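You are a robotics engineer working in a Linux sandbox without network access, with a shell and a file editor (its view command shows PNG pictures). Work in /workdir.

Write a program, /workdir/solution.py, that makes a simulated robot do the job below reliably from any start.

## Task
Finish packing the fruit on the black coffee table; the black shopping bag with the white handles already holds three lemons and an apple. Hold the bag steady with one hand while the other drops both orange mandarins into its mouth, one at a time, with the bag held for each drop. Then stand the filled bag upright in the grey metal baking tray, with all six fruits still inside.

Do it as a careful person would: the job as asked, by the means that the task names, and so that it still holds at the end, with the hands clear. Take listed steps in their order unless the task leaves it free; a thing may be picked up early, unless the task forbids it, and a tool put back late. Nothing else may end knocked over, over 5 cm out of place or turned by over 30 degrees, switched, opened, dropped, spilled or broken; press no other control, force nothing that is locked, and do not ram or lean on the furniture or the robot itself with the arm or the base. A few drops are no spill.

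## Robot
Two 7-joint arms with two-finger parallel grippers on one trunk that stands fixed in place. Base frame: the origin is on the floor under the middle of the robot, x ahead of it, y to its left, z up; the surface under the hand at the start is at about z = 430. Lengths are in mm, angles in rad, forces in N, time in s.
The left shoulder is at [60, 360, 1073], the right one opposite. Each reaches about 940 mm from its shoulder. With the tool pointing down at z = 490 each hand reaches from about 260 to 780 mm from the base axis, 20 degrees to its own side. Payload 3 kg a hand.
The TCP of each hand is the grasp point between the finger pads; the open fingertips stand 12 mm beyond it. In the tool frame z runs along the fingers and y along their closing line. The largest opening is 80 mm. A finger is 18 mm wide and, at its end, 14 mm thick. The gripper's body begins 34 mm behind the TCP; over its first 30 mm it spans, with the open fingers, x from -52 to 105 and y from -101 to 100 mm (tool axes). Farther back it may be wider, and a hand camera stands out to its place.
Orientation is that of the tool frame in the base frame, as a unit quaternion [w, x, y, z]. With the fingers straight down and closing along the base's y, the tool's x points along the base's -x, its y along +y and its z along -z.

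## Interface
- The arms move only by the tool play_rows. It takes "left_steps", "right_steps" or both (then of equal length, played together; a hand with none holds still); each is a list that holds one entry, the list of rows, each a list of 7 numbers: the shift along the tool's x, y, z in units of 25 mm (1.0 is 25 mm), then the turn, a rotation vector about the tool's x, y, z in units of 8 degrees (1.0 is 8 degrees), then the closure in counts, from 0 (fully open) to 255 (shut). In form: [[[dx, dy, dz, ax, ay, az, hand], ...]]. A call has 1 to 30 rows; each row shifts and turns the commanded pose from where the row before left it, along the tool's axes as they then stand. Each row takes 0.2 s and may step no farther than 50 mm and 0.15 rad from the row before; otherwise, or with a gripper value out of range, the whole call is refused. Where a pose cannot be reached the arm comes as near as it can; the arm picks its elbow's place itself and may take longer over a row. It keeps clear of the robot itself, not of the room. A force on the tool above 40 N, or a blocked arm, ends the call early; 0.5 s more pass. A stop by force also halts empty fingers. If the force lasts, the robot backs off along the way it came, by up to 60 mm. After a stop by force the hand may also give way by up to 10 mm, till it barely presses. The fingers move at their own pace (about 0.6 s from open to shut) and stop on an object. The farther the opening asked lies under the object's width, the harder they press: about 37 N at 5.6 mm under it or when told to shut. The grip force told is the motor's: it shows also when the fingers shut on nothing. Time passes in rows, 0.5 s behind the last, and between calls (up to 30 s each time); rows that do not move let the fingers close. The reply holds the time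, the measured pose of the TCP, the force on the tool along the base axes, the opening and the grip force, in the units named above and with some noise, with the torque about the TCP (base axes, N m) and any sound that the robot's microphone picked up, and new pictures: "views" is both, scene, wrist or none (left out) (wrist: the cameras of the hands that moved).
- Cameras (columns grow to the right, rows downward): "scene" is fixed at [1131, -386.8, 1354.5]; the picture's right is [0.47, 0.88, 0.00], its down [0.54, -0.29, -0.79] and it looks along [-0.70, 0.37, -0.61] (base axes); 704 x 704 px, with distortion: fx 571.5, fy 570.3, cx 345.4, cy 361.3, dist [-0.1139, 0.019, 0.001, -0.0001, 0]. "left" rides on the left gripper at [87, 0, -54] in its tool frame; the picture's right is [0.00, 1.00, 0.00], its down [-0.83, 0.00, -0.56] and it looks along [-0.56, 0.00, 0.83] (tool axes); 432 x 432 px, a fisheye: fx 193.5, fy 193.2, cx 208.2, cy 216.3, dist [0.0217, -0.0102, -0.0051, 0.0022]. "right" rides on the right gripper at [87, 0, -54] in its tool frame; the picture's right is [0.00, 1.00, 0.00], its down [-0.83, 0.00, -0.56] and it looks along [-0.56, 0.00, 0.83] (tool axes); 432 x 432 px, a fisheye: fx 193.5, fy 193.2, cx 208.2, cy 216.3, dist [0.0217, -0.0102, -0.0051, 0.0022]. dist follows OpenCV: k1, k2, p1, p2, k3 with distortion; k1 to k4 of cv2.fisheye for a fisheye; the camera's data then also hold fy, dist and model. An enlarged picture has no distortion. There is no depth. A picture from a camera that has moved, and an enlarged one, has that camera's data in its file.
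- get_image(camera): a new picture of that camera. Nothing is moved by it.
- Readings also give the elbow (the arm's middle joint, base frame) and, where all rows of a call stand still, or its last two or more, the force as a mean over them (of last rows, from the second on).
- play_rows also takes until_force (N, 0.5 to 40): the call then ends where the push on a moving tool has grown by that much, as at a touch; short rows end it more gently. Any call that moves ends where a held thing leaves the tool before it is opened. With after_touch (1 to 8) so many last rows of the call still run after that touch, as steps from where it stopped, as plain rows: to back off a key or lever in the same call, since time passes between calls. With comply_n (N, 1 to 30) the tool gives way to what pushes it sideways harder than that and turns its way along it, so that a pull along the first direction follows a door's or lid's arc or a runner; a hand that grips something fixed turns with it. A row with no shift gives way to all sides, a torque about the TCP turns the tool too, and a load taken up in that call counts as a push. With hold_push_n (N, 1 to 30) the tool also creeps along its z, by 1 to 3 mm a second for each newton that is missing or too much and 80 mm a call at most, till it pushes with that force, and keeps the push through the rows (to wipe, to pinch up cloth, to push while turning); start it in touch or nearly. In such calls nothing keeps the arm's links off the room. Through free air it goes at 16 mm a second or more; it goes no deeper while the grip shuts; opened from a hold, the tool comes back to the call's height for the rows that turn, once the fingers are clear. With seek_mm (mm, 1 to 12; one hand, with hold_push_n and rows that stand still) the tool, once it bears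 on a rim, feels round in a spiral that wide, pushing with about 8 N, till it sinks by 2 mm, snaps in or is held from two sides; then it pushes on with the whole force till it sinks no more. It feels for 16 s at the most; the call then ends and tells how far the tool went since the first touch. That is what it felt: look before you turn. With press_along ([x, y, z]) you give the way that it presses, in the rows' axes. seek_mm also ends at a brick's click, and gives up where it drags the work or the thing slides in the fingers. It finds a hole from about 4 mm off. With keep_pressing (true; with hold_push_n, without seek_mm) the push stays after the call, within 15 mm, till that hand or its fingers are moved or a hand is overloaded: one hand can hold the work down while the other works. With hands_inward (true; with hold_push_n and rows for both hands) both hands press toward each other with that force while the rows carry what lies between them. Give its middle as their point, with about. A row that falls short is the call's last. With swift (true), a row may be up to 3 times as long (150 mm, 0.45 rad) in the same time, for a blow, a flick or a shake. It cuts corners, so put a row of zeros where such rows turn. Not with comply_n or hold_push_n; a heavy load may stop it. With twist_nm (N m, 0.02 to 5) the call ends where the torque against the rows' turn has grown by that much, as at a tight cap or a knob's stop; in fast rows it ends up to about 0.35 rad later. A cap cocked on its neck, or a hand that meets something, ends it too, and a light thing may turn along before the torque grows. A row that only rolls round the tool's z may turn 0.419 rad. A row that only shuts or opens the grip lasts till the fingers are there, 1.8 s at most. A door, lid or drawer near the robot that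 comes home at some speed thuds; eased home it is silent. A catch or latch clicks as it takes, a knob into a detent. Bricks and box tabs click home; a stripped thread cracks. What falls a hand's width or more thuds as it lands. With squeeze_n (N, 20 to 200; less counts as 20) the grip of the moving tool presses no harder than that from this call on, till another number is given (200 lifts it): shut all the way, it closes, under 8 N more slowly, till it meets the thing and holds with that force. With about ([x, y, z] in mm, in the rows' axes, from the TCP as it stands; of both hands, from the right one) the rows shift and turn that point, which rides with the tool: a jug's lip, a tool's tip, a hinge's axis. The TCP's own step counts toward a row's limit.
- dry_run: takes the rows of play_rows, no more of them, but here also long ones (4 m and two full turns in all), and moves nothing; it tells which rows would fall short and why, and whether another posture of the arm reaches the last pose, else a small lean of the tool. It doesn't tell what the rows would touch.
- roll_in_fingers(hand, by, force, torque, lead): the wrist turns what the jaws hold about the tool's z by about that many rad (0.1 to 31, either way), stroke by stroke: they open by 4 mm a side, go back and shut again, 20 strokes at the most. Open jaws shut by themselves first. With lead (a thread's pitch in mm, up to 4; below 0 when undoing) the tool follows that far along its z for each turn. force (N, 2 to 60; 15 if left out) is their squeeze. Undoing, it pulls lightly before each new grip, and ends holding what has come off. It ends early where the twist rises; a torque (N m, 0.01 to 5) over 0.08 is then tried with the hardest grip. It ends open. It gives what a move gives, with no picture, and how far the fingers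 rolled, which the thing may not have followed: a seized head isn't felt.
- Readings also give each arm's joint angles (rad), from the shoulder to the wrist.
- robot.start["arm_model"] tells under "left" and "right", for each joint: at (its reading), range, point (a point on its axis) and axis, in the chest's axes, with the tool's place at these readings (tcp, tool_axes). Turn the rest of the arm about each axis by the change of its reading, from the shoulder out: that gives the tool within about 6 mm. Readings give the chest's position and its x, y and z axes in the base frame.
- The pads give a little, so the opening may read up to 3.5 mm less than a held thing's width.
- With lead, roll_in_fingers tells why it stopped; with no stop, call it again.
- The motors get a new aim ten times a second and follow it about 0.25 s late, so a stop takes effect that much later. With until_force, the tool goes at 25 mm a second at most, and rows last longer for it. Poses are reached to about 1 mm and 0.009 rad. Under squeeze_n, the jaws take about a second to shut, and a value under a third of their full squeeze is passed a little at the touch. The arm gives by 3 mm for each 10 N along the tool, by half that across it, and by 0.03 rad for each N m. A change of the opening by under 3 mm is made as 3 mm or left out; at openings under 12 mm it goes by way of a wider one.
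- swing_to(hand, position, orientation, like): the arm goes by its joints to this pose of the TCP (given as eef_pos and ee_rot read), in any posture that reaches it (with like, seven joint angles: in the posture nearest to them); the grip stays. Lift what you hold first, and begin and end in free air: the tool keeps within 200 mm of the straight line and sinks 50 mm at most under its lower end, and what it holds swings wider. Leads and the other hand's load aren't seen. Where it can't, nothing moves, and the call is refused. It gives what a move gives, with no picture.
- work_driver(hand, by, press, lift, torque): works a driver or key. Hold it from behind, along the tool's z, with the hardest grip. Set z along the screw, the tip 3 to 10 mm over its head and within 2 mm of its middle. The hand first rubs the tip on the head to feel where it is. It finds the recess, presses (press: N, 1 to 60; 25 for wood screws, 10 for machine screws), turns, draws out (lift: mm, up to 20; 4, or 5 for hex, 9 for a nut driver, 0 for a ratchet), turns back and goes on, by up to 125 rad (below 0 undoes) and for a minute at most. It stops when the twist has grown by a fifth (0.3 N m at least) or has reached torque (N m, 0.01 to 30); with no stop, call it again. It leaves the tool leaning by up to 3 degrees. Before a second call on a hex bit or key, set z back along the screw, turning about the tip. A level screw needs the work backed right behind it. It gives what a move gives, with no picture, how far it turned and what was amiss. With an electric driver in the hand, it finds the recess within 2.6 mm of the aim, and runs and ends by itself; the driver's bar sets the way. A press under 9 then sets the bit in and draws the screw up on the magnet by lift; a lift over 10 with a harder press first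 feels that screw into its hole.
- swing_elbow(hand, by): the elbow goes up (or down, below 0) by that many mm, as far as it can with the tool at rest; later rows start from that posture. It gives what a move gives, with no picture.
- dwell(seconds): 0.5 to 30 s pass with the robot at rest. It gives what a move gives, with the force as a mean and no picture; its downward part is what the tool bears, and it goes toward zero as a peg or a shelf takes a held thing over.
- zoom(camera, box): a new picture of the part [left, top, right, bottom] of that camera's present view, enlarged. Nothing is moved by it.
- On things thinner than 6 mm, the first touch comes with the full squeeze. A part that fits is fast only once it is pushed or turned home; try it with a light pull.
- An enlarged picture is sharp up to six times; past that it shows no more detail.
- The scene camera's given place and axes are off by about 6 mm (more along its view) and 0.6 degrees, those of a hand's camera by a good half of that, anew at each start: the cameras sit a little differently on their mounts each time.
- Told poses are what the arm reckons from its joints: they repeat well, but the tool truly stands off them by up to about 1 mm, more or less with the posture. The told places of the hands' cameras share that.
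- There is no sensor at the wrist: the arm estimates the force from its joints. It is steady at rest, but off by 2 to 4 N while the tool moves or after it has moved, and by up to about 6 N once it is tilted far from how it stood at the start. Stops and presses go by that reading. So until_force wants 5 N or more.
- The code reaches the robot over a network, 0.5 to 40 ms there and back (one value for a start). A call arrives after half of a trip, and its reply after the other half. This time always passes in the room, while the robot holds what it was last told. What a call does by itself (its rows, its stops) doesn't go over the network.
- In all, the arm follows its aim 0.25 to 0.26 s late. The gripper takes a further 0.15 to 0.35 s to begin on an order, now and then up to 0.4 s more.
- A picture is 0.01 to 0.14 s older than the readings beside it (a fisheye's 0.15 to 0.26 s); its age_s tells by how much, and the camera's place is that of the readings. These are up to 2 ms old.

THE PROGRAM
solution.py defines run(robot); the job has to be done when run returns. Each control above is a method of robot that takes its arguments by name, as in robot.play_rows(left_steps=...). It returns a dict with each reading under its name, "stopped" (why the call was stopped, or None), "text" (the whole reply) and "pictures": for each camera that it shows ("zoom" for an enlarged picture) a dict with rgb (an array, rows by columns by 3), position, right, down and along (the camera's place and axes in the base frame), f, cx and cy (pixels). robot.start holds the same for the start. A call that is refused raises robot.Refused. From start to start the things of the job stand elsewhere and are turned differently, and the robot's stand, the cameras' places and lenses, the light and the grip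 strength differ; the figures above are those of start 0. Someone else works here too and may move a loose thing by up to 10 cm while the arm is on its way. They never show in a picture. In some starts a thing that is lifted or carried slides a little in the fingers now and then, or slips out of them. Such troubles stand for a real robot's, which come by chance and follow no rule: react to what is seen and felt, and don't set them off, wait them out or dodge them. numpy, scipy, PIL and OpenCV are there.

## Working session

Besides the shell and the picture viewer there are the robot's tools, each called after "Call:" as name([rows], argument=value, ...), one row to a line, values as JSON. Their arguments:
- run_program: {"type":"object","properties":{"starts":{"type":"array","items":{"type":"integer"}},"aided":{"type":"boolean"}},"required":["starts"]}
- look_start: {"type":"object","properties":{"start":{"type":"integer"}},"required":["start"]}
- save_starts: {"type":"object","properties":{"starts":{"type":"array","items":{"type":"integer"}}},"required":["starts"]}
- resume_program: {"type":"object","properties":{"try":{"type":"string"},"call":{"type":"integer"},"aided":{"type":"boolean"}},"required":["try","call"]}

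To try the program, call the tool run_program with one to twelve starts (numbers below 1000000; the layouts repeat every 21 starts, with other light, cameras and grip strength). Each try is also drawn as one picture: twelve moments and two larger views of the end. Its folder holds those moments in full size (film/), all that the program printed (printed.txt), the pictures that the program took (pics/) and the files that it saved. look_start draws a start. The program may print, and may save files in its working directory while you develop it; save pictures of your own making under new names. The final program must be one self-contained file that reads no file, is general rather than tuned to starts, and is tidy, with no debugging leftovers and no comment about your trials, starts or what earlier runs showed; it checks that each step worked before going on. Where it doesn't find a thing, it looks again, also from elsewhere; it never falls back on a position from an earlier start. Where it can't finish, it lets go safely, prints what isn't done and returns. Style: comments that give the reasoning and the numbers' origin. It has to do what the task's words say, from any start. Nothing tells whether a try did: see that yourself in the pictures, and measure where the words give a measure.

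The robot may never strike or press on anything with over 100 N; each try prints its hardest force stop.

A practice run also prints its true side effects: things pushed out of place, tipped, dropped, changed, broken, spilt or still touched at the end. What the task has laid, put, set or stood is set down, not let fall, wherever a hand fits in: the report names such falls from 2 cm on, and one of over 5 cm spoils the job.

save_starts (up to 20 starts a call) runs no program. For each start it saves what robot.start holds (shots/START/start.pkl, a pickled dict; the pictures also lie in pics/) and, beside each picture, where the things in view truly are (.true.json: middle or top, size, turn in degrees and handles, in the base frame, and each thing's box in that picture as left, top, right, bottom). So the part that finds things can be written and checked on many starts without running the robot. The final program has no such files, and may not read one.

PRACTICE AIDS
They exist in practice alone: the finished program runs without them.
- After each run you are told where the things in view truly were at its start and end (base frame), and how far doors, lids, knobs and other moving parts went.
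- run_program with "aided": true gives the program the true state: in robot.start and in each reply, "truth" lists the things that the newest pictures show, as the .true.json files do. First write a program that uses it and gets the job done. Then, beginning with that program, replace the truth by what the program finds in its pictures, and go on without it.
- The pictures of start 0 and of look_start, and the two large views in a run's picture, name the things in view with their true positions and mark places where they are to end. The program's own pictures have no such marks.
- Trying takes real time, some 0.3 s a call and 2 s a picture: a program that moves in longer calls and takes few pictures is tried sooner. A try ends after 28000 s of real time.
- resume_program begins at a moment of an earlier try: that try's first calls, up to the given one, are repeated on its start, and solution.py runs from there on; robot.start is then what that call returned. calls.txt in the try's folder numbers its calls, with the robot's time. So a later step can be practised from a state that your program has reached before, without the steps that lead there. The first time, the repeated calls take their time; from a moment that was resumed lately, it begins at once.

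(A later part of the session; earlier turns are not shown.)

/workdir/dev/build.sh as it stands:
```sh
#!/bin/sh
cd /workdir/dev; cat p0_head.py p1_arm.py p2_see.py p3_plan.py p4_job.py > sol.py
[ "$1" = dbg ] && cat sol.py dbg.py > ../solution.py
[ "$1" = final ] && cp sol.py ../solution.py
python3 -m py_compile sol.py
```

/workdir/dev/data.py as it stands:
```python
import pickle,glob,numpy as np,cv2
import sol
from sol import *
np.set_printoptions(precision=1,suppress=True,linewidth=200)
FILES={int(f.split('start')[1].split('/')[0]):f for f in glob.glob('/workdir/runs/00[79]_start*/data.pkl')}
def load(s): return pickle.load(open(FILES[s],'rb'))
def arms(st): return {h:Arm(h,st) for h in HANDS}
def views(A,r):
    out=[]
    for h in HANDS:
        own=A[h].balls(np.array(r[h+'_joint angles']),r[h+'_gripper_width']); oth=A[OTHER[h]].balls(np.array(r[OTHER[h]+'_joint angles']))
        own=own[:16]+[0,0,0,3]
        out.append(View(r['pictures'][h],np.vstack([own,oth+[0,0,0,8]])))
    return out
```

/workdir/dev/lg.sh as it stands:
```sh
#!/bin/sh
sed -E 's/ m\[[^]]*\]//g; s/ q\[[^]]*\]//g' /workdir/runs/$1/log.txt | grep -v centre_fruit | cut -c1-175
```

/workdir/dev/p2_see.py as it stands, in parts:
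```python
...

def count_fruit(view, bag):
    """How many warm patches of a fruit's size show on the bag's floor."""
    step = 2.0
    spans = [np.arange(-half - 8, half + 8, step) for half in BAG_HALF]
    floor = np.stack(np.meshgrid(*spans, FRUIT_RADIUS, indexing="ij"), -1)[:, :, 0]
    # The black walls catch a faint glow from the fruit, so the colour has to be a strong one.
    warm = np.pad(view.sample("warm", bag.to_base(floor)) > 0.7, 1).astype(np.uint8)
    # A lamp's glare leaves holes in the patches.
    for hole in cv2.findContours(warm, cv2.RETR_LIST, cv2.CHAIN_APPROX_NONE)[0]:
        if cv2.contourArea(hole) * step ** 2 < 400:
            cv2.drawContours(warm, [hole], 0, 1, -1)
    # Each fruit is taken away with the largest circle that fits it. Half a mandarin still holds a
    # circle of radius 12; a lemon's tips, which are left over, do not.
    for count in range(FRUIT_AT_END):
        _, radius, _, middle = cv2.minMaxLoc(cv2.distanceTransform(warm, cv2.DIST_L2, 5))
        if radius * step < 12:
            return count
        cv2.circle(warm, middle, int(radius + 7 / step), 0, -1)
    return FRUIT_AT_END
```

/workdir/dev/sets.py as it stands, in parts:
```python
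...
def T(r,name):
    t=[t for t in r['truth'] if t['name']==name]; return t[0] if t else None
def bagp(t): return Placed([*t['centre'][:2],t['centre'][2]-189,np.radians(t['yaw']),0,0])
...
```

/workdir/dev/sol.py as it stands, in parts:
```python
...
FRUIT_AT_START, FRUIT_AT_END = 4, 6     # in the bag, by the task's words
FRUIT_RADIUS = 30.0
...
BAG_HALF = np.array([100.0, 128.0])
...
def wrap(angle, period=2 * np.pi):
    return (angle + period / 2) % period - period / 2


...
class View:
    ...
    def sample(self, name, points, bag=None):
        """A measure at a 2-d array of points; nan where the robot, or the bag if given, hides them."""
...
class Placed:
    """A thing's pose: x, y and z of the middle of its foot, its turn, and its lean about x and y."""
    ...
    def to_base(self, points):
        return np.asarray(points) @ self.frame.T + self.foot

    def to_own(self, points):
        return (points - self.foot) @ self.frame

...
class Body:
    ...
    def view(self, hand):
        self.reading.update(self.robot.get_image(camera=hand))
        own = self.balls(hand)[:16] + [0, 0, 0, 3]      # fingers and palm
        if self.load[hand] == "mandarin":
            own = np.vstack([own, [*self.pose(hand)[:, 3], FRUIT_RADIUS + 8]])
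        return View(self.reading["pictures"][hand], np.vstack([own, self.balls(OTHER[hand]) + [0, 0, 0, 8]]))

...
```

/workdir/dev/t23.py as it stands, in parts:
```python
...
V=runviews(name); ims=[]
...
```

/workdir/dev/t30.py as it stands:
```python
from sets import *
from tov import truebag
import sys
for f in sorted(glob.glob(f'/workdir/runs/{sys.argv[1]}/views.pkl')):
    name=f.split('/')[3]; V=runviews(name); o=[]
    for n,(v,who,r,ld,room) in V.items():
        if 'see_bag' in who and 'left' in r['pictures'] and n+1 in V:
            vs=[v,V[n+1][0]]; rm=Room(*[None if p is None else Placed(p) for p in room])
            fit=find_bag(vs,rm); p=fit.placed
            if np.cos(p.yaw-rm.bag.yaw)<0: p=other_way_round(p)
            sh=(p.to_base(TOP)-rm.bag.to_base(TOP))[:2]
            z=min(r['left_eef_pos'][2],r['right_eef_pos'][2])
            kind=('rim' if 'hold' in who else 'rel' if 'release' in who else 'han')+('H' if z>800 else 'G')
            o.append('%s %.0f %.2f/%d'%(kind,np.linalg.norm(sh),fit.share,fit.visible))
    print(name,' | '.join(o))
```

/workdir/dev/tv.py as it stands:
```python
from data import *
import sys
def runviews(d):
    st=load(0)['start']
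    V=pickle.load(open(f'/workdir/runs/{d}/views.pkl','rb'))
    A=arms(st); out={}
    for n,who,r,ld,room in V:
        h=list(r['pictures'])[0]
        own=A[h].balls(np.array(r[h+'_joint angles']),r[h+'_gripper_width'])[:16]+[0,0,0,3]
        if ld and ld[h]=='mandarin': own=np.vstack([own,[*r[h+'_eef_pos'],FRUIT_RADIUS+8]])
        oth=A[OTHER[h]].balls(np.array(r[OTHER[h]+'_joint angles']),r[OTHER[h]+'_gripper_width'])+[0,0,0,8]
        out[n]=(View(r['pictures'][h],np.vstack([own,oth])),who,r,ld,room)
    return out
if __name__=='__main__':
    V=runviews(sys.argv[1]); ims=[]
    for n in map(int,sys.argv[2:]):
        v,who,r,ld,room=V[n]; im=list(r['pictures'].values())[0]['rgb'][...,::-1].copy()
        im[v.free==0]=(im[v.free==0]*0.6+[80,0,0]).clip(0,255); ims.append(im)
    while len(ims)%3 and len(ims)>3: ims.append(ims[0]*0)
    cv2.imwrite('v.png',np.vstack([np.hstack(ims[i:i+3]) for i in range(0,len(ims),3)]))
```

View /workdir/dev/v.png

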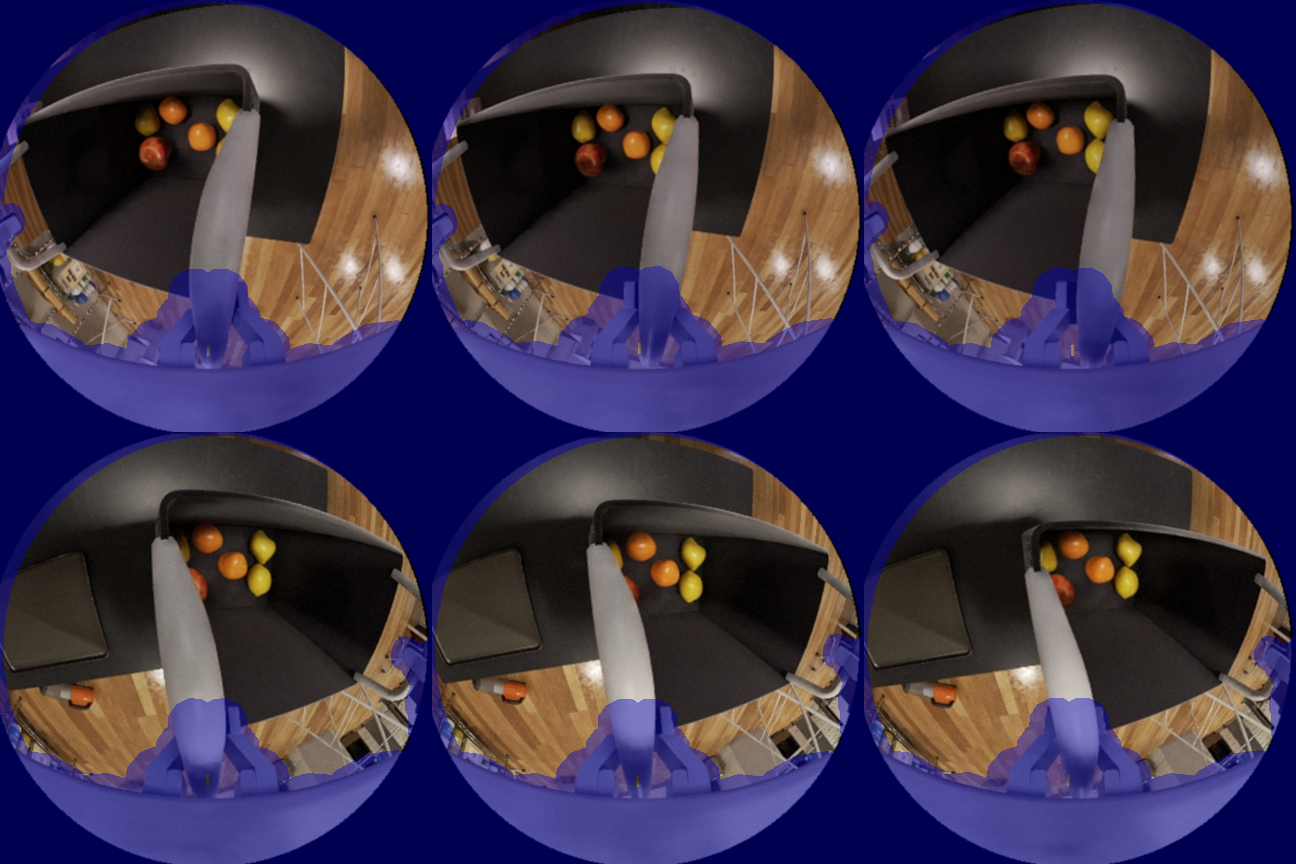

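```bash
cd /workdir/dev && cat tov.py | head -30; cat > t34.py <<'E'
from sets import *
import sys,time
STEP=2.0
def floor_plan(view,bag,margin,name='warm'):
    spans=[np.arange(-half-margin,half+margin+1,STEP) for half in BAG_HALF]
    floor=np.stack(np.meshgrid(*spans,FRUIT_RADIUS,indexing='ij'),-1)[:,:,0]
    return np.nan_to_num(view.sample(name,bag.to_base(floor)))
def drift(ref,views,bag,reach=50):
    best=(-1,)
    for sink,spin in itertools.product(range(-32,13,4),np.radians(np.arange(-8,8.1,1))):
        b=Placed(bag.pose+[0,0,sink,spin,0,0])
        sc=np.mean([cv2.matchTemplate(floor_plan(v,b,reach-4),r,cv2.TM_CCOEFF_NORMED) for v,r in zip(views,ref)],0)
        i=np.unravel_index(sc.argmax(),sc.shape)
        if sc[i]>best[0]: best=(sc[i],i[0]*STEP-reach,i[1]*STEP-reach,sink,np.degrees(spin))
    return best
if __name__=='__main__':
  for f in sorted(glob.glob(f'/workdir/runs/{sys.argv[1]}/views.pkl')):
    name=f.split('/')[3]; V=runviews(name); print(name); ref=None
    for n,(v,who,r,ld,room) in V.items():
        if 'sight' in who and 'left' in r['pictures'] and n+1 in V:
            vs=[v,V[n+1][0]]; bag=Placed(room[1]); t=T(r,'shopping bag'); tb=bagp(t)
            if who.startswith('view<sight<stand'):
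                ref=[floor_plan(v,bag,-4) for v in vs]; off=bag.to_own(tb.foot); yaw0=wrap(tb.yaw-bag.yaw,np.pi); continue
            t0=time.time(); d=drift(ref,vs,bag)
            print('  %3d %-5s %.2f x%4.0f y%4.0f z%4.0f s%3.0f | true centre'%(n,'hang' if 'check_h' in who else 'stand',*d),(bag.to_own(tb.foot)-off).round(),'%.1f tilt %.1f'%(np.degrees(wrap(tb.yaw-bag.yaw,np.pi)-yaw0),t['tilt']),'%.1fs'%(time.time()-t0))
E
(python3 t34.py '018_start3*' > o1.txt & python3 t34.py '016_start*' > o2.txt; wait); cat o1.txt o2.txt
```

```text
# tov.py RUN calls.. : views with the true (green) and believed (red) bag drawn in
from sets import *
import sys
def truebag(r):
    for t in r.get('truth',[]):
        if t['name']=='shopping bag': return Placed([*t['centre'][:2],t['centre'][2]-189,np.radians(t['yaw']),0,0])
def draw(im,v,bag,col,S):
    for line in ARCHES+outline(BAG_HALF,BAG_HEIGHT):
        cv2.polylines(im,[np.round((v.project(bag.to_base(line))+0.5)*S).astype(np.int32)],False,col,1,cv2.LINE_AA)
if __name__=='__main__':
    V=runviews(sys.argv[1]); ims=[]; S=2
    for n in map(int,sys.argv[2:]):
        v,who,r,ld,room=V[n]; im=list(r['pictures'].values())[0]['rgb'][...,::-1].copy()
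        im[v.free==0]=(im[v.free==0]*0.7+[60,0,0]).clip(0,255); im=cv2.resize(im,None,fx=S,fy=S,interpolation=cv2.INTER_CUBIC)
        if truebag(r): draw(im,v,truebag(r),(0,255,0),S)
        if room and room[1] is not None: draw(im,v,Placed(room[1]),(0,0,255),S)
        ims.append(im)
    while len(ims)%2: ims.append(ims[0]*0)
    cv2.imwrite('v.png',np.vstack([np.hstack(ims[i:i+2]) for i in range(0,len(ims),2)]))
018_start31
   75 hang  0.98 x   0 y   2 z  -8 s  0 | true centre [-0.  1. -7.] 0.0 tilt 0.0 2.0s
   78 stand 0.95 x   0 y  -2 z   0 s  1 | true centre [ 0. -1.  0.] 1.0 tilt 0.0 2.0s
   81 hang  0.97 x   0 y   0 z  -8 s  0 | true centre [ 0.  0. -7.] -0.2 tilt 0.0 1.8s
   85 hang  0.97 x  -2 y   0 z  -8 s  0 | true centre [-1. -0. -6.] 0.3 tilt 0.0 1.9s
   89 hang  0.93 x  -6 y   2 z  -8 s  0 | true centre [-2.  2. -5.] -0.1 tilt 1.0 1.9s
018_start34
   88 hang  0.98 x   2 y   2 z  -4 s  1 | true centre [-0.  3. -5.] 0.0 tilt 0.0 1.7s
   91 stand 0.98 x   2 y   4 z   0 s  0 | true centre [-0.  3.  0.] 0.0 tilt 0.0 1.6s
   94 hang  0.97 x   2 y   6 z  -4 s  1 | true centre [ 1.  5. -6.] 0.1 tilt 0.0 1.4s
   98 hang  0.95 x   2 y   8 z  -8 s  1 | true centre [ 1.  5. -5.] 0.3 tilt 0.0 1.8s
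  102 hang  0.83 x   4 y   4 z  -8 s  1 | true centre [ 0.  2. -5.] -0.5 tilt 1.0 2.3s
018_start36
   93 hang  0.97 x -16 y   0 z  -8 s -1 | true centre [-5. -1. -6.] 0.0 tilt 2.0 1.9s
   96 stand 0.93 x  -4 y   0 z   0 s  1 | true centre [-4. -1.  0.] 1.0 tilt 0.0 1.9s
   99 hang  0.94 x   0 y  -2 z  -4 s  0 | true centre [ 3. -1. -6.] 0.9 tilt 0.0 1.9s
  103 hang  0.84 x  -2 y  -4 z  -4 s  0 | true centre [ 1. -3. -5.] -0.0 tilt 1.0 1.8s
  107 hang  0.73 x  -6 y  -4 z  -4 s  0 | true centre [-2. -3. -5.] 0.1 tilt 2.0 1.8s
018_start37
   76 hang  0.94 x  20 y   4 z  -4 s  0 | true centre [10.  2. -5.] 0.0 tilt 3.0 2.1s
   79 stand 0.93 x   6 y   6 z   0 s  2 | true centre [6. 6. 0.] 2.0 tilt 0.0 1.6s
   82 hang  0.92 x  10 y   8 z  -8 s  0 | true centre [-3.  5. -7.] 0.3 tilt 1.0 1.7s
   85 stand 0.89 x   2 y   8 z   0 s  2 | true centre [1. 7. 0.] 2.3 tilt 0.0 1.9s
  208 hang  0.98 x   2 y   0 z  -4 s  0 | true centre [ 1.  2. -6.] 0.0 tilt 0.0 2.1s
  211 stand 0.97 x   2 y   0 z   0 s -1 | true centre [1. 1. 0.] -1.0 tilt 0.0 2.0s
  214 hang  0.95 x   4 y   4 z  -8 s -1 | true centre [ 1.  3. -6.] -1.5 tilt 1.0 2.0s
  217 hang  0.90 x   4 y   6 z  -8 s -1 | true centre [ 1.  4. -5.] -0.8 tilt 1.0 1.8s
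  220 hang  0.88 x   0 y   2 z  -8 s  0 | true centre [-2.  3. -5.] -1.1 tilt 1.0 2.0s
  345 hang  0.98 x   2 y   2 z  -4 s  0 | true centre [ 2.  1. -5.] 0.0 tilt 0.0 2.0s
  348 stand 0.98 x   2 y   0 z   0 s  0 | true centre [ 2. -0.  1.] 0.0 tilt 0.0 2.0s
  351 hang  0.96 x   2 y   2 z  -4 s -1 | true centre [ 1.  3. -5.] 0.2 tilt 0.0 2.0s
  354 hang  0.96 x   0 y   2 z  -4 s  0 | true centre [-1.  2. -4.] -0.3 tilt 0.0 1.7s
  357 hang  0.93 x   0 y  -4 z   0 s  0 | true centre [ 0.  2. -4.] 0.1 tilt 1.0 1.4s
016_start19
   79 hang  0.97 x -26 y  -2 z  -4 s  0 | true centre [-9. -0. -4.] 0.0 tilt 3.0 1.8s
   82 stand 0.95 x -10 y  -2 z   0 s  2 | true centre [-10.  -1.   0.] 2.0 tilt 0.0 1.7s
   85 hang  0.97 x   0 y   0 z  -4 s  1 | true centre [ 0. -0. -6.] 0.7 tilt 0.0 1.7s
   88 stand 0.98 x   0 y  -2 z   0 s  1 | true centre [-1. -0.  0.] 0.7 tilt 0.0 1.8s
   91 hang  0.97 x   0 y   0 z  -4 s  1 | true centre [-1. -0. -6.] 0.5 tilt 0.0 2.1s
   95 hang  0.89 x   4 y   2 z  -4 s  0 | true centre [-0.  0. -4.] 0.6 tilt 0.0 1.5s
   99 hang  0.62 x   8 y   4 z   4 s  4 | true centre [-2.  4. -3.] 0.7 tilt 1.0 1.4s
016_start28
   93 hang  0.95 x -24 y   0 z  -4 s  0 | true centre [-8. -0. -6.] 0.0 tilt 3.0 2.0s
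   96 stand 0.97 x  -6 y   0 z   0 s -1 | true centre [-5. -0.  0.] -1.0 tilt 0.0 1.8s
   99 hang  0.96 x -10 y   2 z  -4 s  0 | true centre [-6. -0. -6.] 0.1 tilt 1.0 2.2s
  103 hang  0.93 x -12 y   0 z  -4 s  0 | true centre [-7. -2. -4.] 0.7 tilt 1.0 1.9s
  107 hang  0.88 x -14 y   2 z  -4 s  1 | true centre [-9.  0. -4.] 0.2 tilt 1.0 1.4s
016_start29
  107 hang  0.95 x  12 y  -2 z  -8 s  0 | true centre [ 2. -1. -5.] 0.0 tilt 1.0 1.9s
  110 stand 0.77 x   4 y  -2 z   0 s -1 | true centre [ 3. -1.  0.] -2.0 tilt 0.0 1.6s
  113 hang  0.88 x   0 y  -4 z  -8 s  0 | true centre [ 3. -2. -6.] -0.9 tilt 1.0 1.8s
  116 hang  0.81 x   6 y   0 z   0 s  0 | true centre [ 4. -0. -4.] -1.3 tilt 2.0 2.0s
  119 hang  0.68 x  10 y  -4 z  -4 s  0 | true centre [ 5. -0. -4.] -0.8 tilt 2.0 1.9s
016_start34
016_start38
  112 hang  0.94 x -24 y   6 z  -4 s  1 | true centre [-12.   3.  -5.] 0.0 tilt 4.0 1.8s
  115 stand 0.93 x  -8 y   0 z   0 s -1 | true centre [-6.  1.  0.] 0.0 tilt 0.0 1.6s
  118 hang  0.94 x   0 y   2 z  -8 s  0 | true centre [ 1.  2. -7.] 0.3 tilt 0.0 1.8s
  122 hang  0.91 x  -8 y   2 z  -4 s -1 | true centre [-2.  3. -5.] 0.8 tilt 2.0 1.9s
  126 hang  0.85 x  -8 y   4 z  -4 s -1 | true centre [-6.  3. -4.] 0.4 tilt 3.0 2.0s
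016_start39
   89 hang  0.98 x -10 y   0 z  -8 s  0 | true centre [-5.  1. -6.] 0.0 tilt 1.0 2.1s
   92 stand 0.98 x  -4 y   0 z   0 s  1 | true centre [-4. -1.  0.] 1.0 tilt 0.0 1.9s
   95 hang  0.89 x  -2 y   0 z  -4 s  0 | true centre [ 1.  1. -6.] -0.1 tilt 0.0 1.9s
   99 hang  0.82 x  -4 y  -6 z  -4 s  0 | true centre [-2. -2. -4.] 0.1 tilt 1.0 1.9s
  103 hang  0.68 x  -4 y  -2 z  -4 s  0 | true centre [-3. -2. -6.] -0.7 tilt 2.0 2.1s
```

```bash
cd /workdir/dev && cat > t35.py <<'E'
from t34 import *
for f in sorted(glob.glob(f'/workdir/runs/{sys.argv[1]}/views.pkl')):
    name=f.split('/')[3]; V=runviews(name); o=[]; prev=None
    for n,(v,who,r,ld,room) in V.items():
        if 'see_bag' in who and 'left' in r['pictures'] and n+1 in V and 'release' not in who:
            vs=[v,V[n+1][0]]; bag=Placed(room[1])
            if 'close_in' in who and prev:
                use=[0,1] if 'take_h' in who else [0 if r['left_eef_pos'][2]<r['right_eef_pos'][2] else 1]
                ref=[floor_plan(prev[i],bag,-4) for i in use]
                o.append(('han' if 'take_h' in who else 'rim')+' %.2f x%.0f y%.0f z%.0f s%.0f'%drift(ref,[vs[i] for i in use],bag))
            prev=vs
    print(name,' | '.join(o),flush=True)
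E
(python3 t35.py '01[68]_start*' > o1.txt & python3 t30.py '01[68]_start*' > o2.txt; wait); cat o1.txt o2.txt
```

```text
016_start19 rim 0.94 x-4 y0 z-4 s0 | rim 0.48 x-50 y-20 z-32 s-7 | rim 0.87 x0 y6 z-8 s-1
016_start28 rim 0.99 x-2 y-2 z0 s0 | rim 0.33 x-50 y-18 z-32 s-5 | rim 0.87 x0 y0 z0 s0
016_start29 rim 0.96 x2 y0 z0 s0 | rim 0.07 x-50 y-8 z12 s8 | rim 0.79 x-2 y-2 z-4 s0
016_start34 
016_start38 rim 0.97 x0 y2 z-4 s0 | rim 0.08 x6 y46 z12 s-5 | rim 0.94 x-4 y-2 z-4 s-1
016_start39 rim 0.99 x0 y0 z-4 s0 | rim 0.61 x-4 y0 z0 s-1 | rim 1.00 x-50 y-50 z-32 s-8 | rim 0.95 x0 y-2 z0 s-1
018_start25 rim 0.91 x2 y2 z0 s0 | han 0.84 x0 y-2 z0 s-1 | han 0.80 x0 y-2 z0 s-1
018_start26 rim 0.98 x0 y0 z0 s0 | han 0.71 x0 y0 z0 s0
018_start27 rim 0.86 x-4 y0 z0 s0 | han 0.78 x0 y-2 z-4 s0
018_start31 rim 0.97 x-4 y-2 z0 s0 | han 0.82 x0 y0 z-4 s1
018_start34 rim 0.97 x-2 y0 z0 s0 | han 0.82 x0 y0 z4 s-1
018_start36 rim 0.92 x-2 y0 z0 s0 | han 0.80 x0 y0 z0 s0
018_start37 rim 0.98 x0 y0 z0 s0 | han 0.82 x0 y0 z0 s0 | han 0.79 x0 y0 z0 s0 | han 0.79 x2 y0 z0 s0 | han 0.79 x0 y0 z0 s0 | han 0.80 x0 y0 z0 s0 | han 0.80 x0 y0 z0 s0 | han 0.80 x0 y0 z0 s0 | han 0.79 x0 y0 z0 s0 | han 0.78 x2 y0 z-4 s0
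018_start42 
016_start19 rimH 16 0.95/20 | rimG 12 1.00/15 | hanH 1 1.00/24 | hanG 4 0.86/22 | relH 7 1.00/24
016_start28 rimH 5 1.00/20 | rimG 6 1.00/11 | hanH 1 1.00/24 | hanG 3 0.91/22 | relH 10 1.00/24
016_start29 rimH 16 0.94/18 | rimG 8 1.00/10 | hanH 7 1.00/24 | hanG 3 0.77/22 | relH 5 1.00/24
016_start34 
016_start38 rimH 5 1.00/19 | rimG 7 1.00/15 | hanH 2 0.88/24 | hanG 2 1.00/19 | relH 3 0.96/24
016_start39 rimH 4 0.89/19 | rimH 3 0.68/19 | rimG 10 1.00/14 | hanH 3 0.96/24 | hanG 4 0.82/22 | relH 6 0.96/24
018_start25 rimH 7 1.00/23 | rimG 4 1.00/19 | hanH 12 1.00/24 | hanG 2 0.87/23 | relH 6 1.00/24 | hanH 12 0.96/24 | hanG 6 0.82/22 | relH 4 0.96/24
018_start26 rimH 9 1.00/19 | rimG 11 1.00/10 | hanH 10 1.00/24 | hanG 29 0.70/20 | relH 4 1.00/24
018_start27 rimH 10 1.00/18 | rimG 7 1.00/11 | hanH 5 1.00/24 | hanG 0 0.83/23 | relH 7 0.96/24
018_start31 rimH 3 1.00/19 | rimG 4 1.00/11 | hanH 2 1.00/24 | hanG 1 0.91/22 | relH 7 1.00/24
018_start34 rimH 244 0.67/24 | rimH 6 0.95/19 | rimG 3 1.00/13 | hanH 5 0.96/24 | hanG 11 0.79/19 | relH 3 1.00/24
018_start36 rimH 3 0.74/19 | rimG 15 1.00/11 | hanH 10 0.96/24 | hanG 5 0.65/23 | relH 4 0.88/24
018_start37 rimH 18 0.91/22 | rimG 2 1.00/18 | hanH 6 1.00/24 | hanG 7 0.81/21 | relH 8 0.88/24 | hanH 6 1.00/24 | hanG 24 0.82/22 | hanH 7 1.00/24 | hanG 26 0.91/22 | hanH 4 1.00/24 | hanG 72 0.79/19 | hanH 6 1.00/24 | hanG 4 0.86/22 | relH 6 0.96/24 | hanH 4 1.00/24 | hanG 19 0.83/23 | hanH 5 1.00/24 | hanG 24 0.91/22 | hanH 5 1.00/24 | hanG 24 0.86/22 | hanH 5 0.96/24 | hanG 10 0.92/24 | relH 3 0.92/24
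018_start42 
```

```bash
cd /workdir/dev && ./lg.sh 018_start34 | grep -E "SETBACK|find_bag|upright|count_fruit|stands|look_into" | cut -c1-140 | tail -32; echo; ./lg.sh 018_start36 | grep -E "SETBACK|find_bag|upright|count_fruit|stands|look_into|view<looks" | cut -c1-140 | tail -32; python3 tv.py 018_start34 116 163 106 107
```

```text
118 t215 swing enter<park<look_into_bag<advance  | r [565, -290, 1008] w80.0 F[-1, 0, 1] dq0.01 dp0.4 
     find_bag ([452.8, -246.1, 430.0, -82.7, 1.1], 0.88, 24)
     upright [457.8, -242.8, 431.4, -82.9, 0.0]
     count_fruit 5
SETBACK a fruit does not show in the bag
     find_bag ([465.6, -254.6, 431.8, 97.4, 1.5], 0.83, 24)
     upright [459.6, -260.1, 430.9, 97.6, 0.0]
     find_bag ([466.1, -239.6, 432.6, -82.6, 1.7], 0.92, 24)
     upright [455.9, -243.4, 434.1, -82.6, 0.0]
     find_bag ([464.3, -239.6, 432.9, -82.6, 1.4], 0.92, 24)
     upright [455.7, -243.1, 435.1, -82.6, 0.0]
     find_bag ([466.6, -257.7, 432.7, 97.4, 1.4], 0.92, 24)
     upright [458.0, -261.2, 436.1, 97.4, 0.0]
     find_bag ([456.2, -262.6, 431.1, 97.4, 0.5], 0.96, 24)
     upright [458.9, -260.5, 430.2, 97.4, 0.0]
     find_bag ([456.6, -263.0, 431.0, 97.4, 0.6], 0.96, 24)
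     upright [458.7, -260.4, 430.1, 97.4, 0.0]
     find_bag ([456.1, -261.1, 431.6, 97.6, 0.5], 1.0, 24)
     upright [459.6, -260.7, 431.3, 97.5, 0.0]
     find_bag ([455.8, -262.1, 431.6, 97.5, 0.6], 1.0, 24)
     upright [459.6, -260.7, 431.3, 97.5, 0.0]
     find_bag ([457.1, -257.9, 431.6, 97.6, 0.7], 1.0, 24)
     upright [459.6, -260.6, 431.0, 97.4, 0.0]
161 t275 swing enter<look_from<look_into_bag<advance  | r [505, -260, 930] w80.0 F[-1, 0, 2] dq0.02 dp0.4 
162 t276 play_ enter<look_from<look_into_bag<advance  | r [505, -261, 843] w80.0 F[-1, 0, 2] 
163 t276 get_i view<look_from<look_into_bag<advance  right s[458, -262, 623, 97, 0] b[457, -258, 439, 9, 0] 
164 t277 play_ retreat<look_from<look_into_bag<advance  | r [504, -261, 930] w80.0 F[-1, 1, 2] 
165 t278 swing enter<park<look_into_bag<advance  | r [565, -290, 1008] w80.0 F[-1, 0, 1] dq0.01 dp0.4 
     find_bag ([460.0, -259.6, 430.8, 97.4, 0.2], 1.0, 24)
     upright [459.7, -260.8, 430.7, 97.3, 0.0]
     count_fruit 5
     stands_in_tray (np.True_, [459.7, -260.8, 434.0, 97.3, 0.0], [458.0, -258.4, 429.9, -81.6, 0.0])

202 t331 play_ enter<look_from<look_into_bag<advance  | r [648, -210, 844] w80.1 F[-1, -1, 1] 
203 t331 get_i view<look_from<look_into_bag<advance  right s[598, -216, 623, 92, 0] b[607, -213, 439, 2, 0] 
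204 t332 play_ retreat<look_from<look_into_bag<advance  | r [648, -210, 930] w80.1 F[0, 0, 1] 
205 t334 swing enter<park<look_into_bag<advance  | r [566, -290, 1007] w80.1 F[-1, -1, 1] dq0.02 dp1.3 
     find_bag ([605.9, -232.1, 443.1, 92.3, 2.5], 0.75, 24)
SETBACK the bag is no longer where it was
206 t334 get_i view<looks<survey<advance  left s[598, -216, 623, 92, 0] b[607, -213, 439, 2, 0] 
207 t334 get_i view<looks<survey<advance  right s[598, -216, 623, 92, 0] b[607, -213, 439, 2, 0] 
     find_bag ([590.7, -214.5, 436.8, 93.0, 1.1], 0.62, 24)
     find_bag ([620.2, -187.6, 439.6, -86.4, 3.8], 0.92, 24)
     upright [602.0, -192.1, 435.9, -87.7, 0.0]
213 t345 swing enter<look_from<look_into_bag<advance  | r [648, -211, 930] w80.1 F[-1, 1, -1] dq0.00 dp0.9 
214 t346 play_ enter<look_from<look_into_bag<advance  | r [648, -209, 843] w80.1 F[-2, 0, 0] 
215 t346 get_i view<look_from<look_into_bag<advance  right s[598, -216, 623, 92, 0] b[607, -213, 439, 2, 0] 
216 t348 play_ retreat<look_from<look_into_bag<advance  | r [648, -210, 930] w80.1 F[0, -1, 0] 
217 t350 swing enter<park<look_into_bag<advance  | r [565, -290, 1008] w80.1 F[-1, 0, 1] dq0.02 dp0.5 
     find_bag ([615.9, -229.4, 446.6, 92.8, 3.7], 0.79, 24)
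SETBACK the bag is no longer where it was
218 t350 get_i view<looks<survey<advance  left s[598, -216, 623, 92, 0] b[607, -213, 439, 2, 0] 
219 t350 get_i view<looks<survey<advance  right s[598, -216, 623, 92, 0] b[607, -213, 439, 2, 0] 
     find_bag ([589.6, -214.0, 437.0, 92.3, 1.2], 0.62, 24)
     find_bag ([612.7, -202.0, 438.4, 93.1, 2.4], 0.92, 24)
     upright [602.6, -209.6, 436.8, 92.5, 0.0]
225 t360 swing enter<look_from<look_into_bag<advance  | r [648, -210, 930] w80.1 F[-2, -1, 1] dq0.01 dp0.8 
226 t361 play_ enter<look_from<look_into_bag<advance  | r [648, -209, 844] w80.1 F[-1, -1, 2] 
227 t361 get_i view<look_from<look_into_bag<advance  right s[598, -216, 623, 92, 0] b[607, -213, 439, 2, 0] 
228 t363 play_ retreat<look_from<look_into_bag<advance  | r [648, -209, 930] w80.1 F[-1, -2, -1] 
229 t364 swing enter<park<look_into_bag<advance  | r [565, -290, 1008] w80.1 F[0, -1, 0] dq0.02 dp0.4 
     find_bag ([629.4, -235.3, 449.8, 93.0, 6.5], 0.83, 24)
     upright [597.1, -221.0, 437.7, 92.0, 0.0]
     count_fruit 6
     stands_in_tray (np.True_, [597.1, -221.0, 434.0, 92.0, 0.0], [596.9, -209.3, 429.8, -86.8, 0.0])Traceback (most recent call last):
  File "/workdir/dev/tv.py", line 17, in <module>
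    v,who,r,ld,room=V[n]; im=list(r['pictures'].values())[0]['rgb'][...,::-1].copy()
                    ~^^^
KeyError: 106
```

View /workdir/dev/v.png

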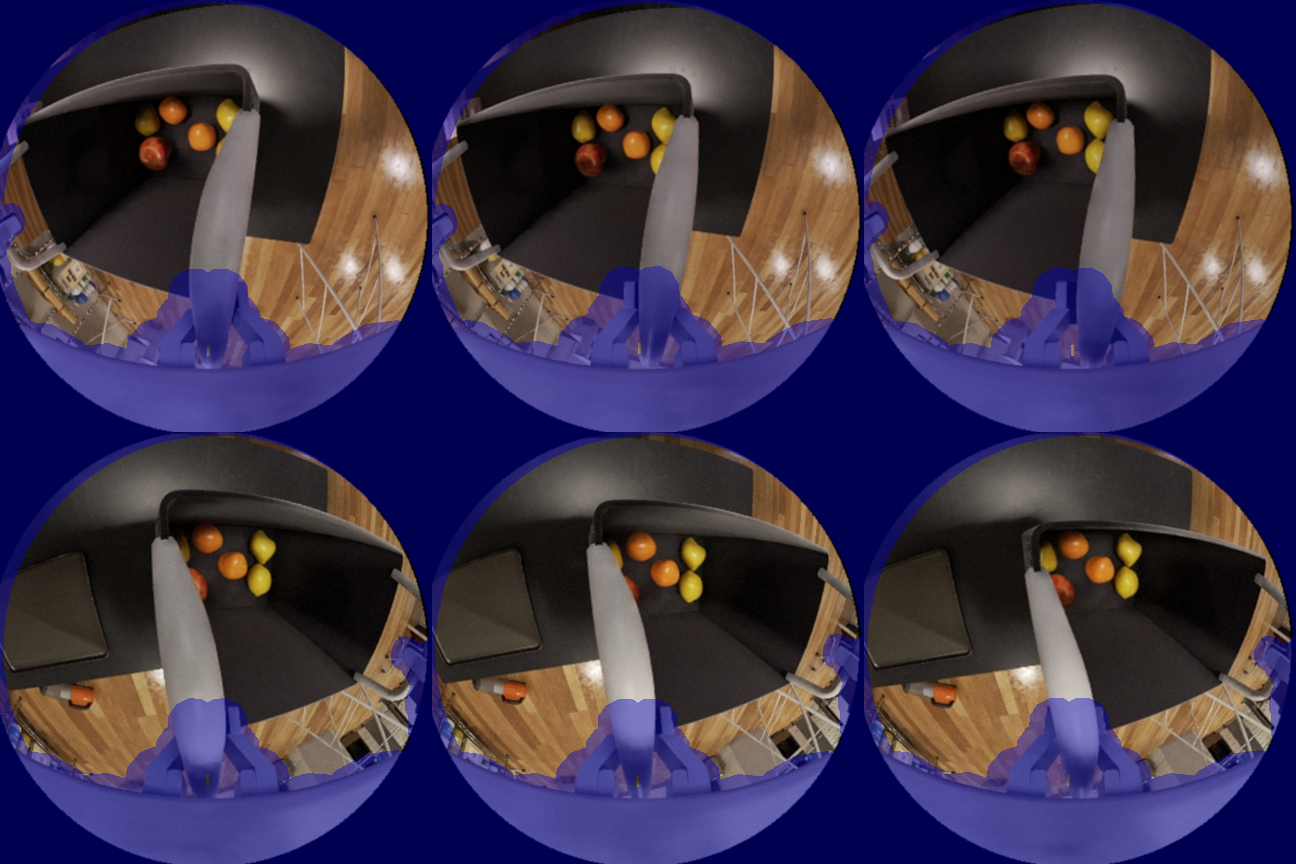

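```bash
cd /workdir/dev && ./lg.sh 018_start34 | grep -E "count_fruit|look_into_bag<adv.* s\[" | cut -c1-100; python3 tv.py 018_start34 116 163 && cp v.png m0.png && python3 tv.py 018_start36 206 207 215 && python3 -c "
import cv2,numpy as np
a=cv2.imread('m0.png'); b=cv2.imread('v.png'); a=np.hstack([cv2.resize(a[108:324,108:324],(432,432)),a]); cv2.imwrite('v.png',np.vstack([a,b]))"
```

```text
     count_fruit 4
     count_fruit 5
     count_fruit 6
62 t118 get_i view<look_from<look_into_bag<advance  left s[336, 232, 619, -1, 0] b[457, -258, 439, 9
     count_fruit 6
116 t211 get_i view<look_from<look_into_bag<advance  right s[458, -262, 623, 97, 0] b[457, -258, 439
     count_fruit 5
163 t276 get_i view<look_from<look_into_bag<advance  right s[458, -262, 623, 97, 0] b[457, -258, 439
     count_fruit 5
```

View /workdir/dev/v.png

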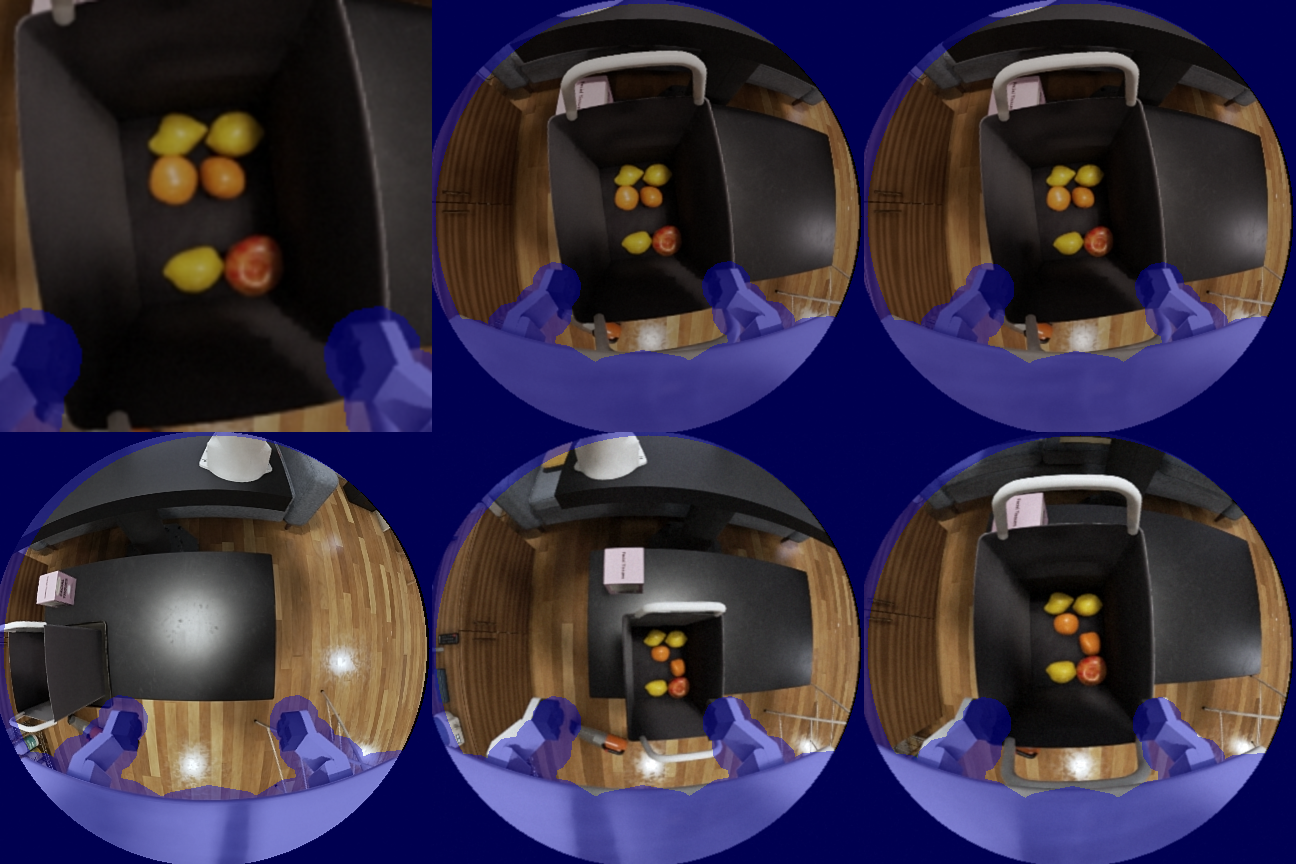

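```bash
cd /workdir/dev && cat t23.py t22.py; python3 t23.py 018_start34 62 116 163
```

```text
from sets import *
import sys
name=sys.argv[1]
V=runviews(name); ims=[]
for n in map(int,sys.argv[2:]):
    v,who,r,ld,room=V[n]; bag=Placed(room[1])
    step=2.0
    spans = [np.arange(-half - 8, half + 8, step) for half in BAG_HALF]
    floor = np.stack(np.meshgrid(*spans, FRUIT_RADIUS, indexing="ij"), -1)[:, :, 0]
    w=v.sample("warm", bag.to_base(floor))
    rgb=list(r['pictures'].values())[0]['rgb'][...,::-1].copy()
    im=cv2.remap(rgb,v.project(bag.to_base(floor)),None,cv2.INTER_CUBIC)
    m=np.dstack([(np.nan_to_num(w,nan=0.3)*255).astype(np.uint8)]*3)
    ims.append(cv2.resize(np.vstack([im,m]),None,fx=3,fy=3,interpolation=cv2.INTER_NEAREST))
    print(n,count_fruit(v,bag))
cv2.imwrite('v.png',np.hstack(ims))
from sets import *
import sys
for f in sorted(glob.glob(f'/workdir/runs/{sys.argv[1]}/views.pkl')):
    name=f.split('/')[3]; o=[]
    for n,(v,who,r,ld,room) in runviews(name).items():
        if 'look_from<drop' in who or who.startswith('view<hold') or 'look_into' in who or (who.startswith('view<drop') and ld[list(r['pictures'])[0]]=='rim'): o.append(count_fruit(v,Placed(room[1])))
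    print(name,o)
62 6
116 5
163 5
```

View /workdir/dev/v.png

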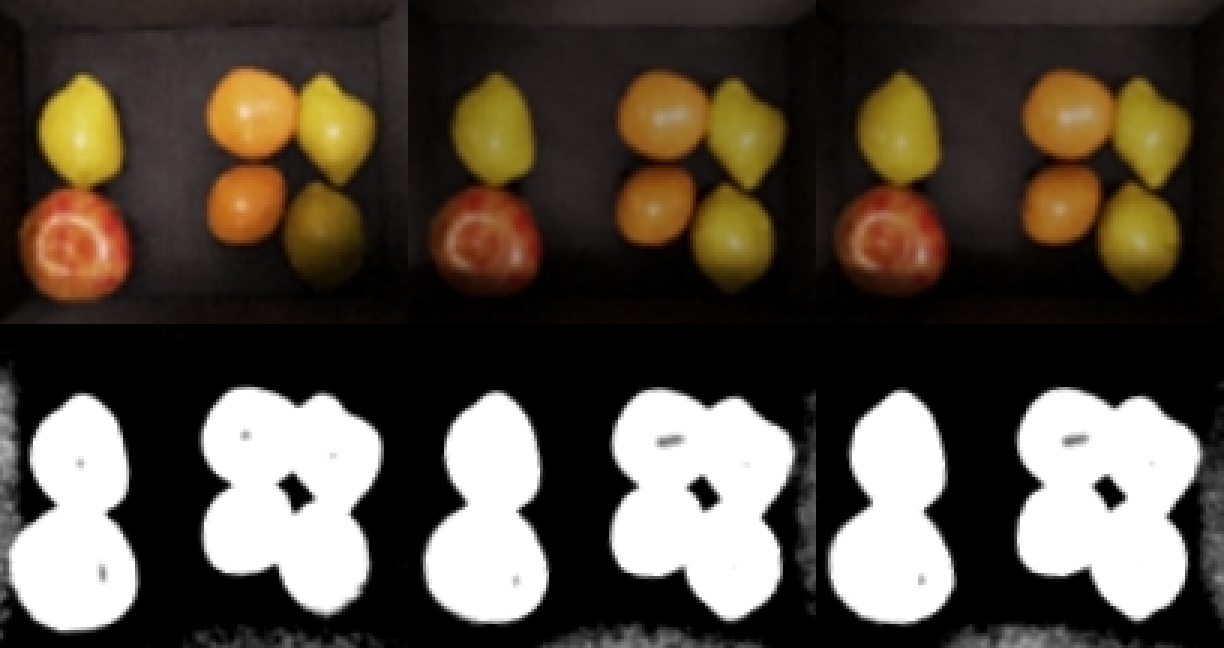

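```bash
cd /workdir/dev && python3 t22.py '01[3-8]_start*' > o1.txt; python3 - <<'E'
s=open('p2_see.py').read()
a=s.index("def count_fruit(")
s=s[:a]+'''FINE = 2.0      # mm a cell on the plans of the bag's floor


def floor_plan(view, bag, margin=-4, name="warm"):
    """A measure over the bag's floor and a margin round it, at the height of the fruit's middles."""
    spans = [np.arange(-half - margin, half + margin + 1, FINE) for half in BAG_HALF]
    floor = np.stack(np.meshgrid(*spans, FRUIT_RADIUS, indexing="ij"), -1)[:, :, 0]
    return np.nan_to_num(view.sample(name, bag.to_base(floor)))


def count_fruit(view, bag):
    """How many warm patches of a fruit's size show on the bag's floor."""
    # The black walls catch a faint glow from the fruit, so the colour has to be a strong one.
    warm = floor_plan(view, bag, 8) > 0.7
    if not warm.any():
        return 0
    # A lamp's glare leaves bright holes in the patches; the gaps between fruits are dark ones.
    dark = floor_plan(view, bag, 8, "dark")
    holes = cv2.morphologyEx(warm.astype(np.uint8), cv2.MORPH_CLOSE, np.ones((9, 9))) > 0
    fruit = np.pad(warm | (holes & (dark < np.median(dark[warm]))), 1).astype(np.uint8)
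    # Each fruit is taken away with the largest circle that fits it. Half a mandarin still holds a
    # circle of radius 12; a lemon's tips, which are left over, do not.
    for count in range(FRUIT_AT_END):
        _, radius, _, middle = cv2.minMaxLoc(cv2.distanceTransform(fruit, cv2.DIST_L2, 5))
        if radius * FINE < 12:
            return count
        cv2.circle(fruit, middle, int(radius + 7 / FINE), 0, -1)
    return FRUIT_AT_END


Drift = namedtuple("Drift", "match x y z spin")


def fruit_drift(pattern, views, bag, reach=60):
    """How far the fruit lies from where it should, in the bag's axes; `pattern` holds earlier floor plans.

    The black bag hardly shows, and the handles are too near to the hands that hold them. But the fruit
    lies still in the bag, and the same cameras with the same errors follow it to about 2 mm.
    """
    found = []
    for z, spin in itertools.product(range(-30, 11, 5), np.radians(range(-5, 6))):
        place = Placed(bag.pose + [0, 0, z, spin, 0, 0])
        match = np.mean([cv2.matchTemplate(floor_plan(view, place, reach - 4), plan, cv2.TM_CCOEFF_NORMED)
                         for view, plan in zip(views, pattern) if plan.std() > 0.1] or [np.zeros((1, 1))], 0)
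        cell = np.array(np.unravel_index(match.argmax(), match.shape))
        found.append(Drift(match.max(), *(cell * FINE - reach), z, spin))
    return max(found)
'''
open('p2_see.py','w').write(s)
E
./build.sh; python3 t22.py '01[3-8]_start*' > o2.txt; paste o1.txt <(cut -d' ' -f2- o2.txt)
```

```text
013_start1 [5, 6]	[5, 6]
013_start10 [5, 6]	[5, 6]
013_start2 [5, 6]	[5, 6]
013_start3 [5, 6]	[5, 6]
013_start4 [5, 6]	[5, 6]
013_start5 [5, 6]	[5, 6]
013_start6 [5, 6]	[5, 6]
013_start7 [5, 6]	[5, 6]
013_start8 [5, 6]	[5, 6]
013_start9 [5, 6]	[5, 6]
015_start2 [4, 5, 6, 6, 6]	[4, 5, 6, 6, 6]
016_start19 [4, 5, 6, 6, 6]	[4, 5, 6, 6, 6]
016_start28 [4, 5, 6, 6, 6]	[4, 5, 6, 6, 6]
016_start29 [4, 5, 6, 6, 6]	[4, 5, 6, 6, 6]
016_start34 []	[]
016_start38 [4, 5, 5, 5, 5]	[4, 5, 5, 5, 5]
016_start39 [4, 5, 6, 6, 6]	[4, 5, 6, 6, 6]
018_start25 [4, 5, 6, 6, 6, 6]	[4, 5, 6, 6, 6, 6]
018_start26 [4, 5, 6, 6, 6, 6, 6]	[4, 5, 6, 6, 6, 6, 6]
018_start27 [4, 5, 6, 6, 6]	[4, 5, 6, 6, 6]
018_start31 [4, 5, 6, 6, 6]	[4, 5, 6, 6, 6]
018_start34 [4, 5, 6, 6, 5, 5]	[4, 5, 6, 6, 6, 6]
018_start36 [4, 5, 6, 6, 6, 6, 6, 6]	[4, 5, 6, 6, 6, 6, 6, 6]
018_start37 [4, 5, 6, 6, 6, 6, 6, 6, 6, 6, 6, 6, 6]	[4, 5, 6, 6, 6, 6, 6, 6, 6, 6, 6, 6, 6]
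018_start42 []	[]
```

```bash
cd /workdir/dev && ./lg.sh 016_start38 | grep -B1 count_fruit | grep -oE "^[0-9]+ t[0-9]+ get_i" ; ./lg.sh 016_start38 | grep -E "get_i view<(drop|look_from<look_into)" | cut -c1-60; python3 t23.py 016_start38 $(./lg.sh 016_start38 | grep -E "get_i view<(drop|look_from<look_into)" | cut -d' ' -f1 | tail -3)
```

```text
14 t20 get_i
31 t54 get_i
46 t89 get_i
31 t54 get_i view<drop<pack<advance  left s[397, 181, 619, -
46 t89 get_i view<drop<pack<advance  left s[396, 181, 619, -
86 t143 get_i view<look_from<look_into_bag<advance  left s[3
139 t232 get_i view<look_from<look_into_bag<advance  right s
46 5
86 5
139 5
```

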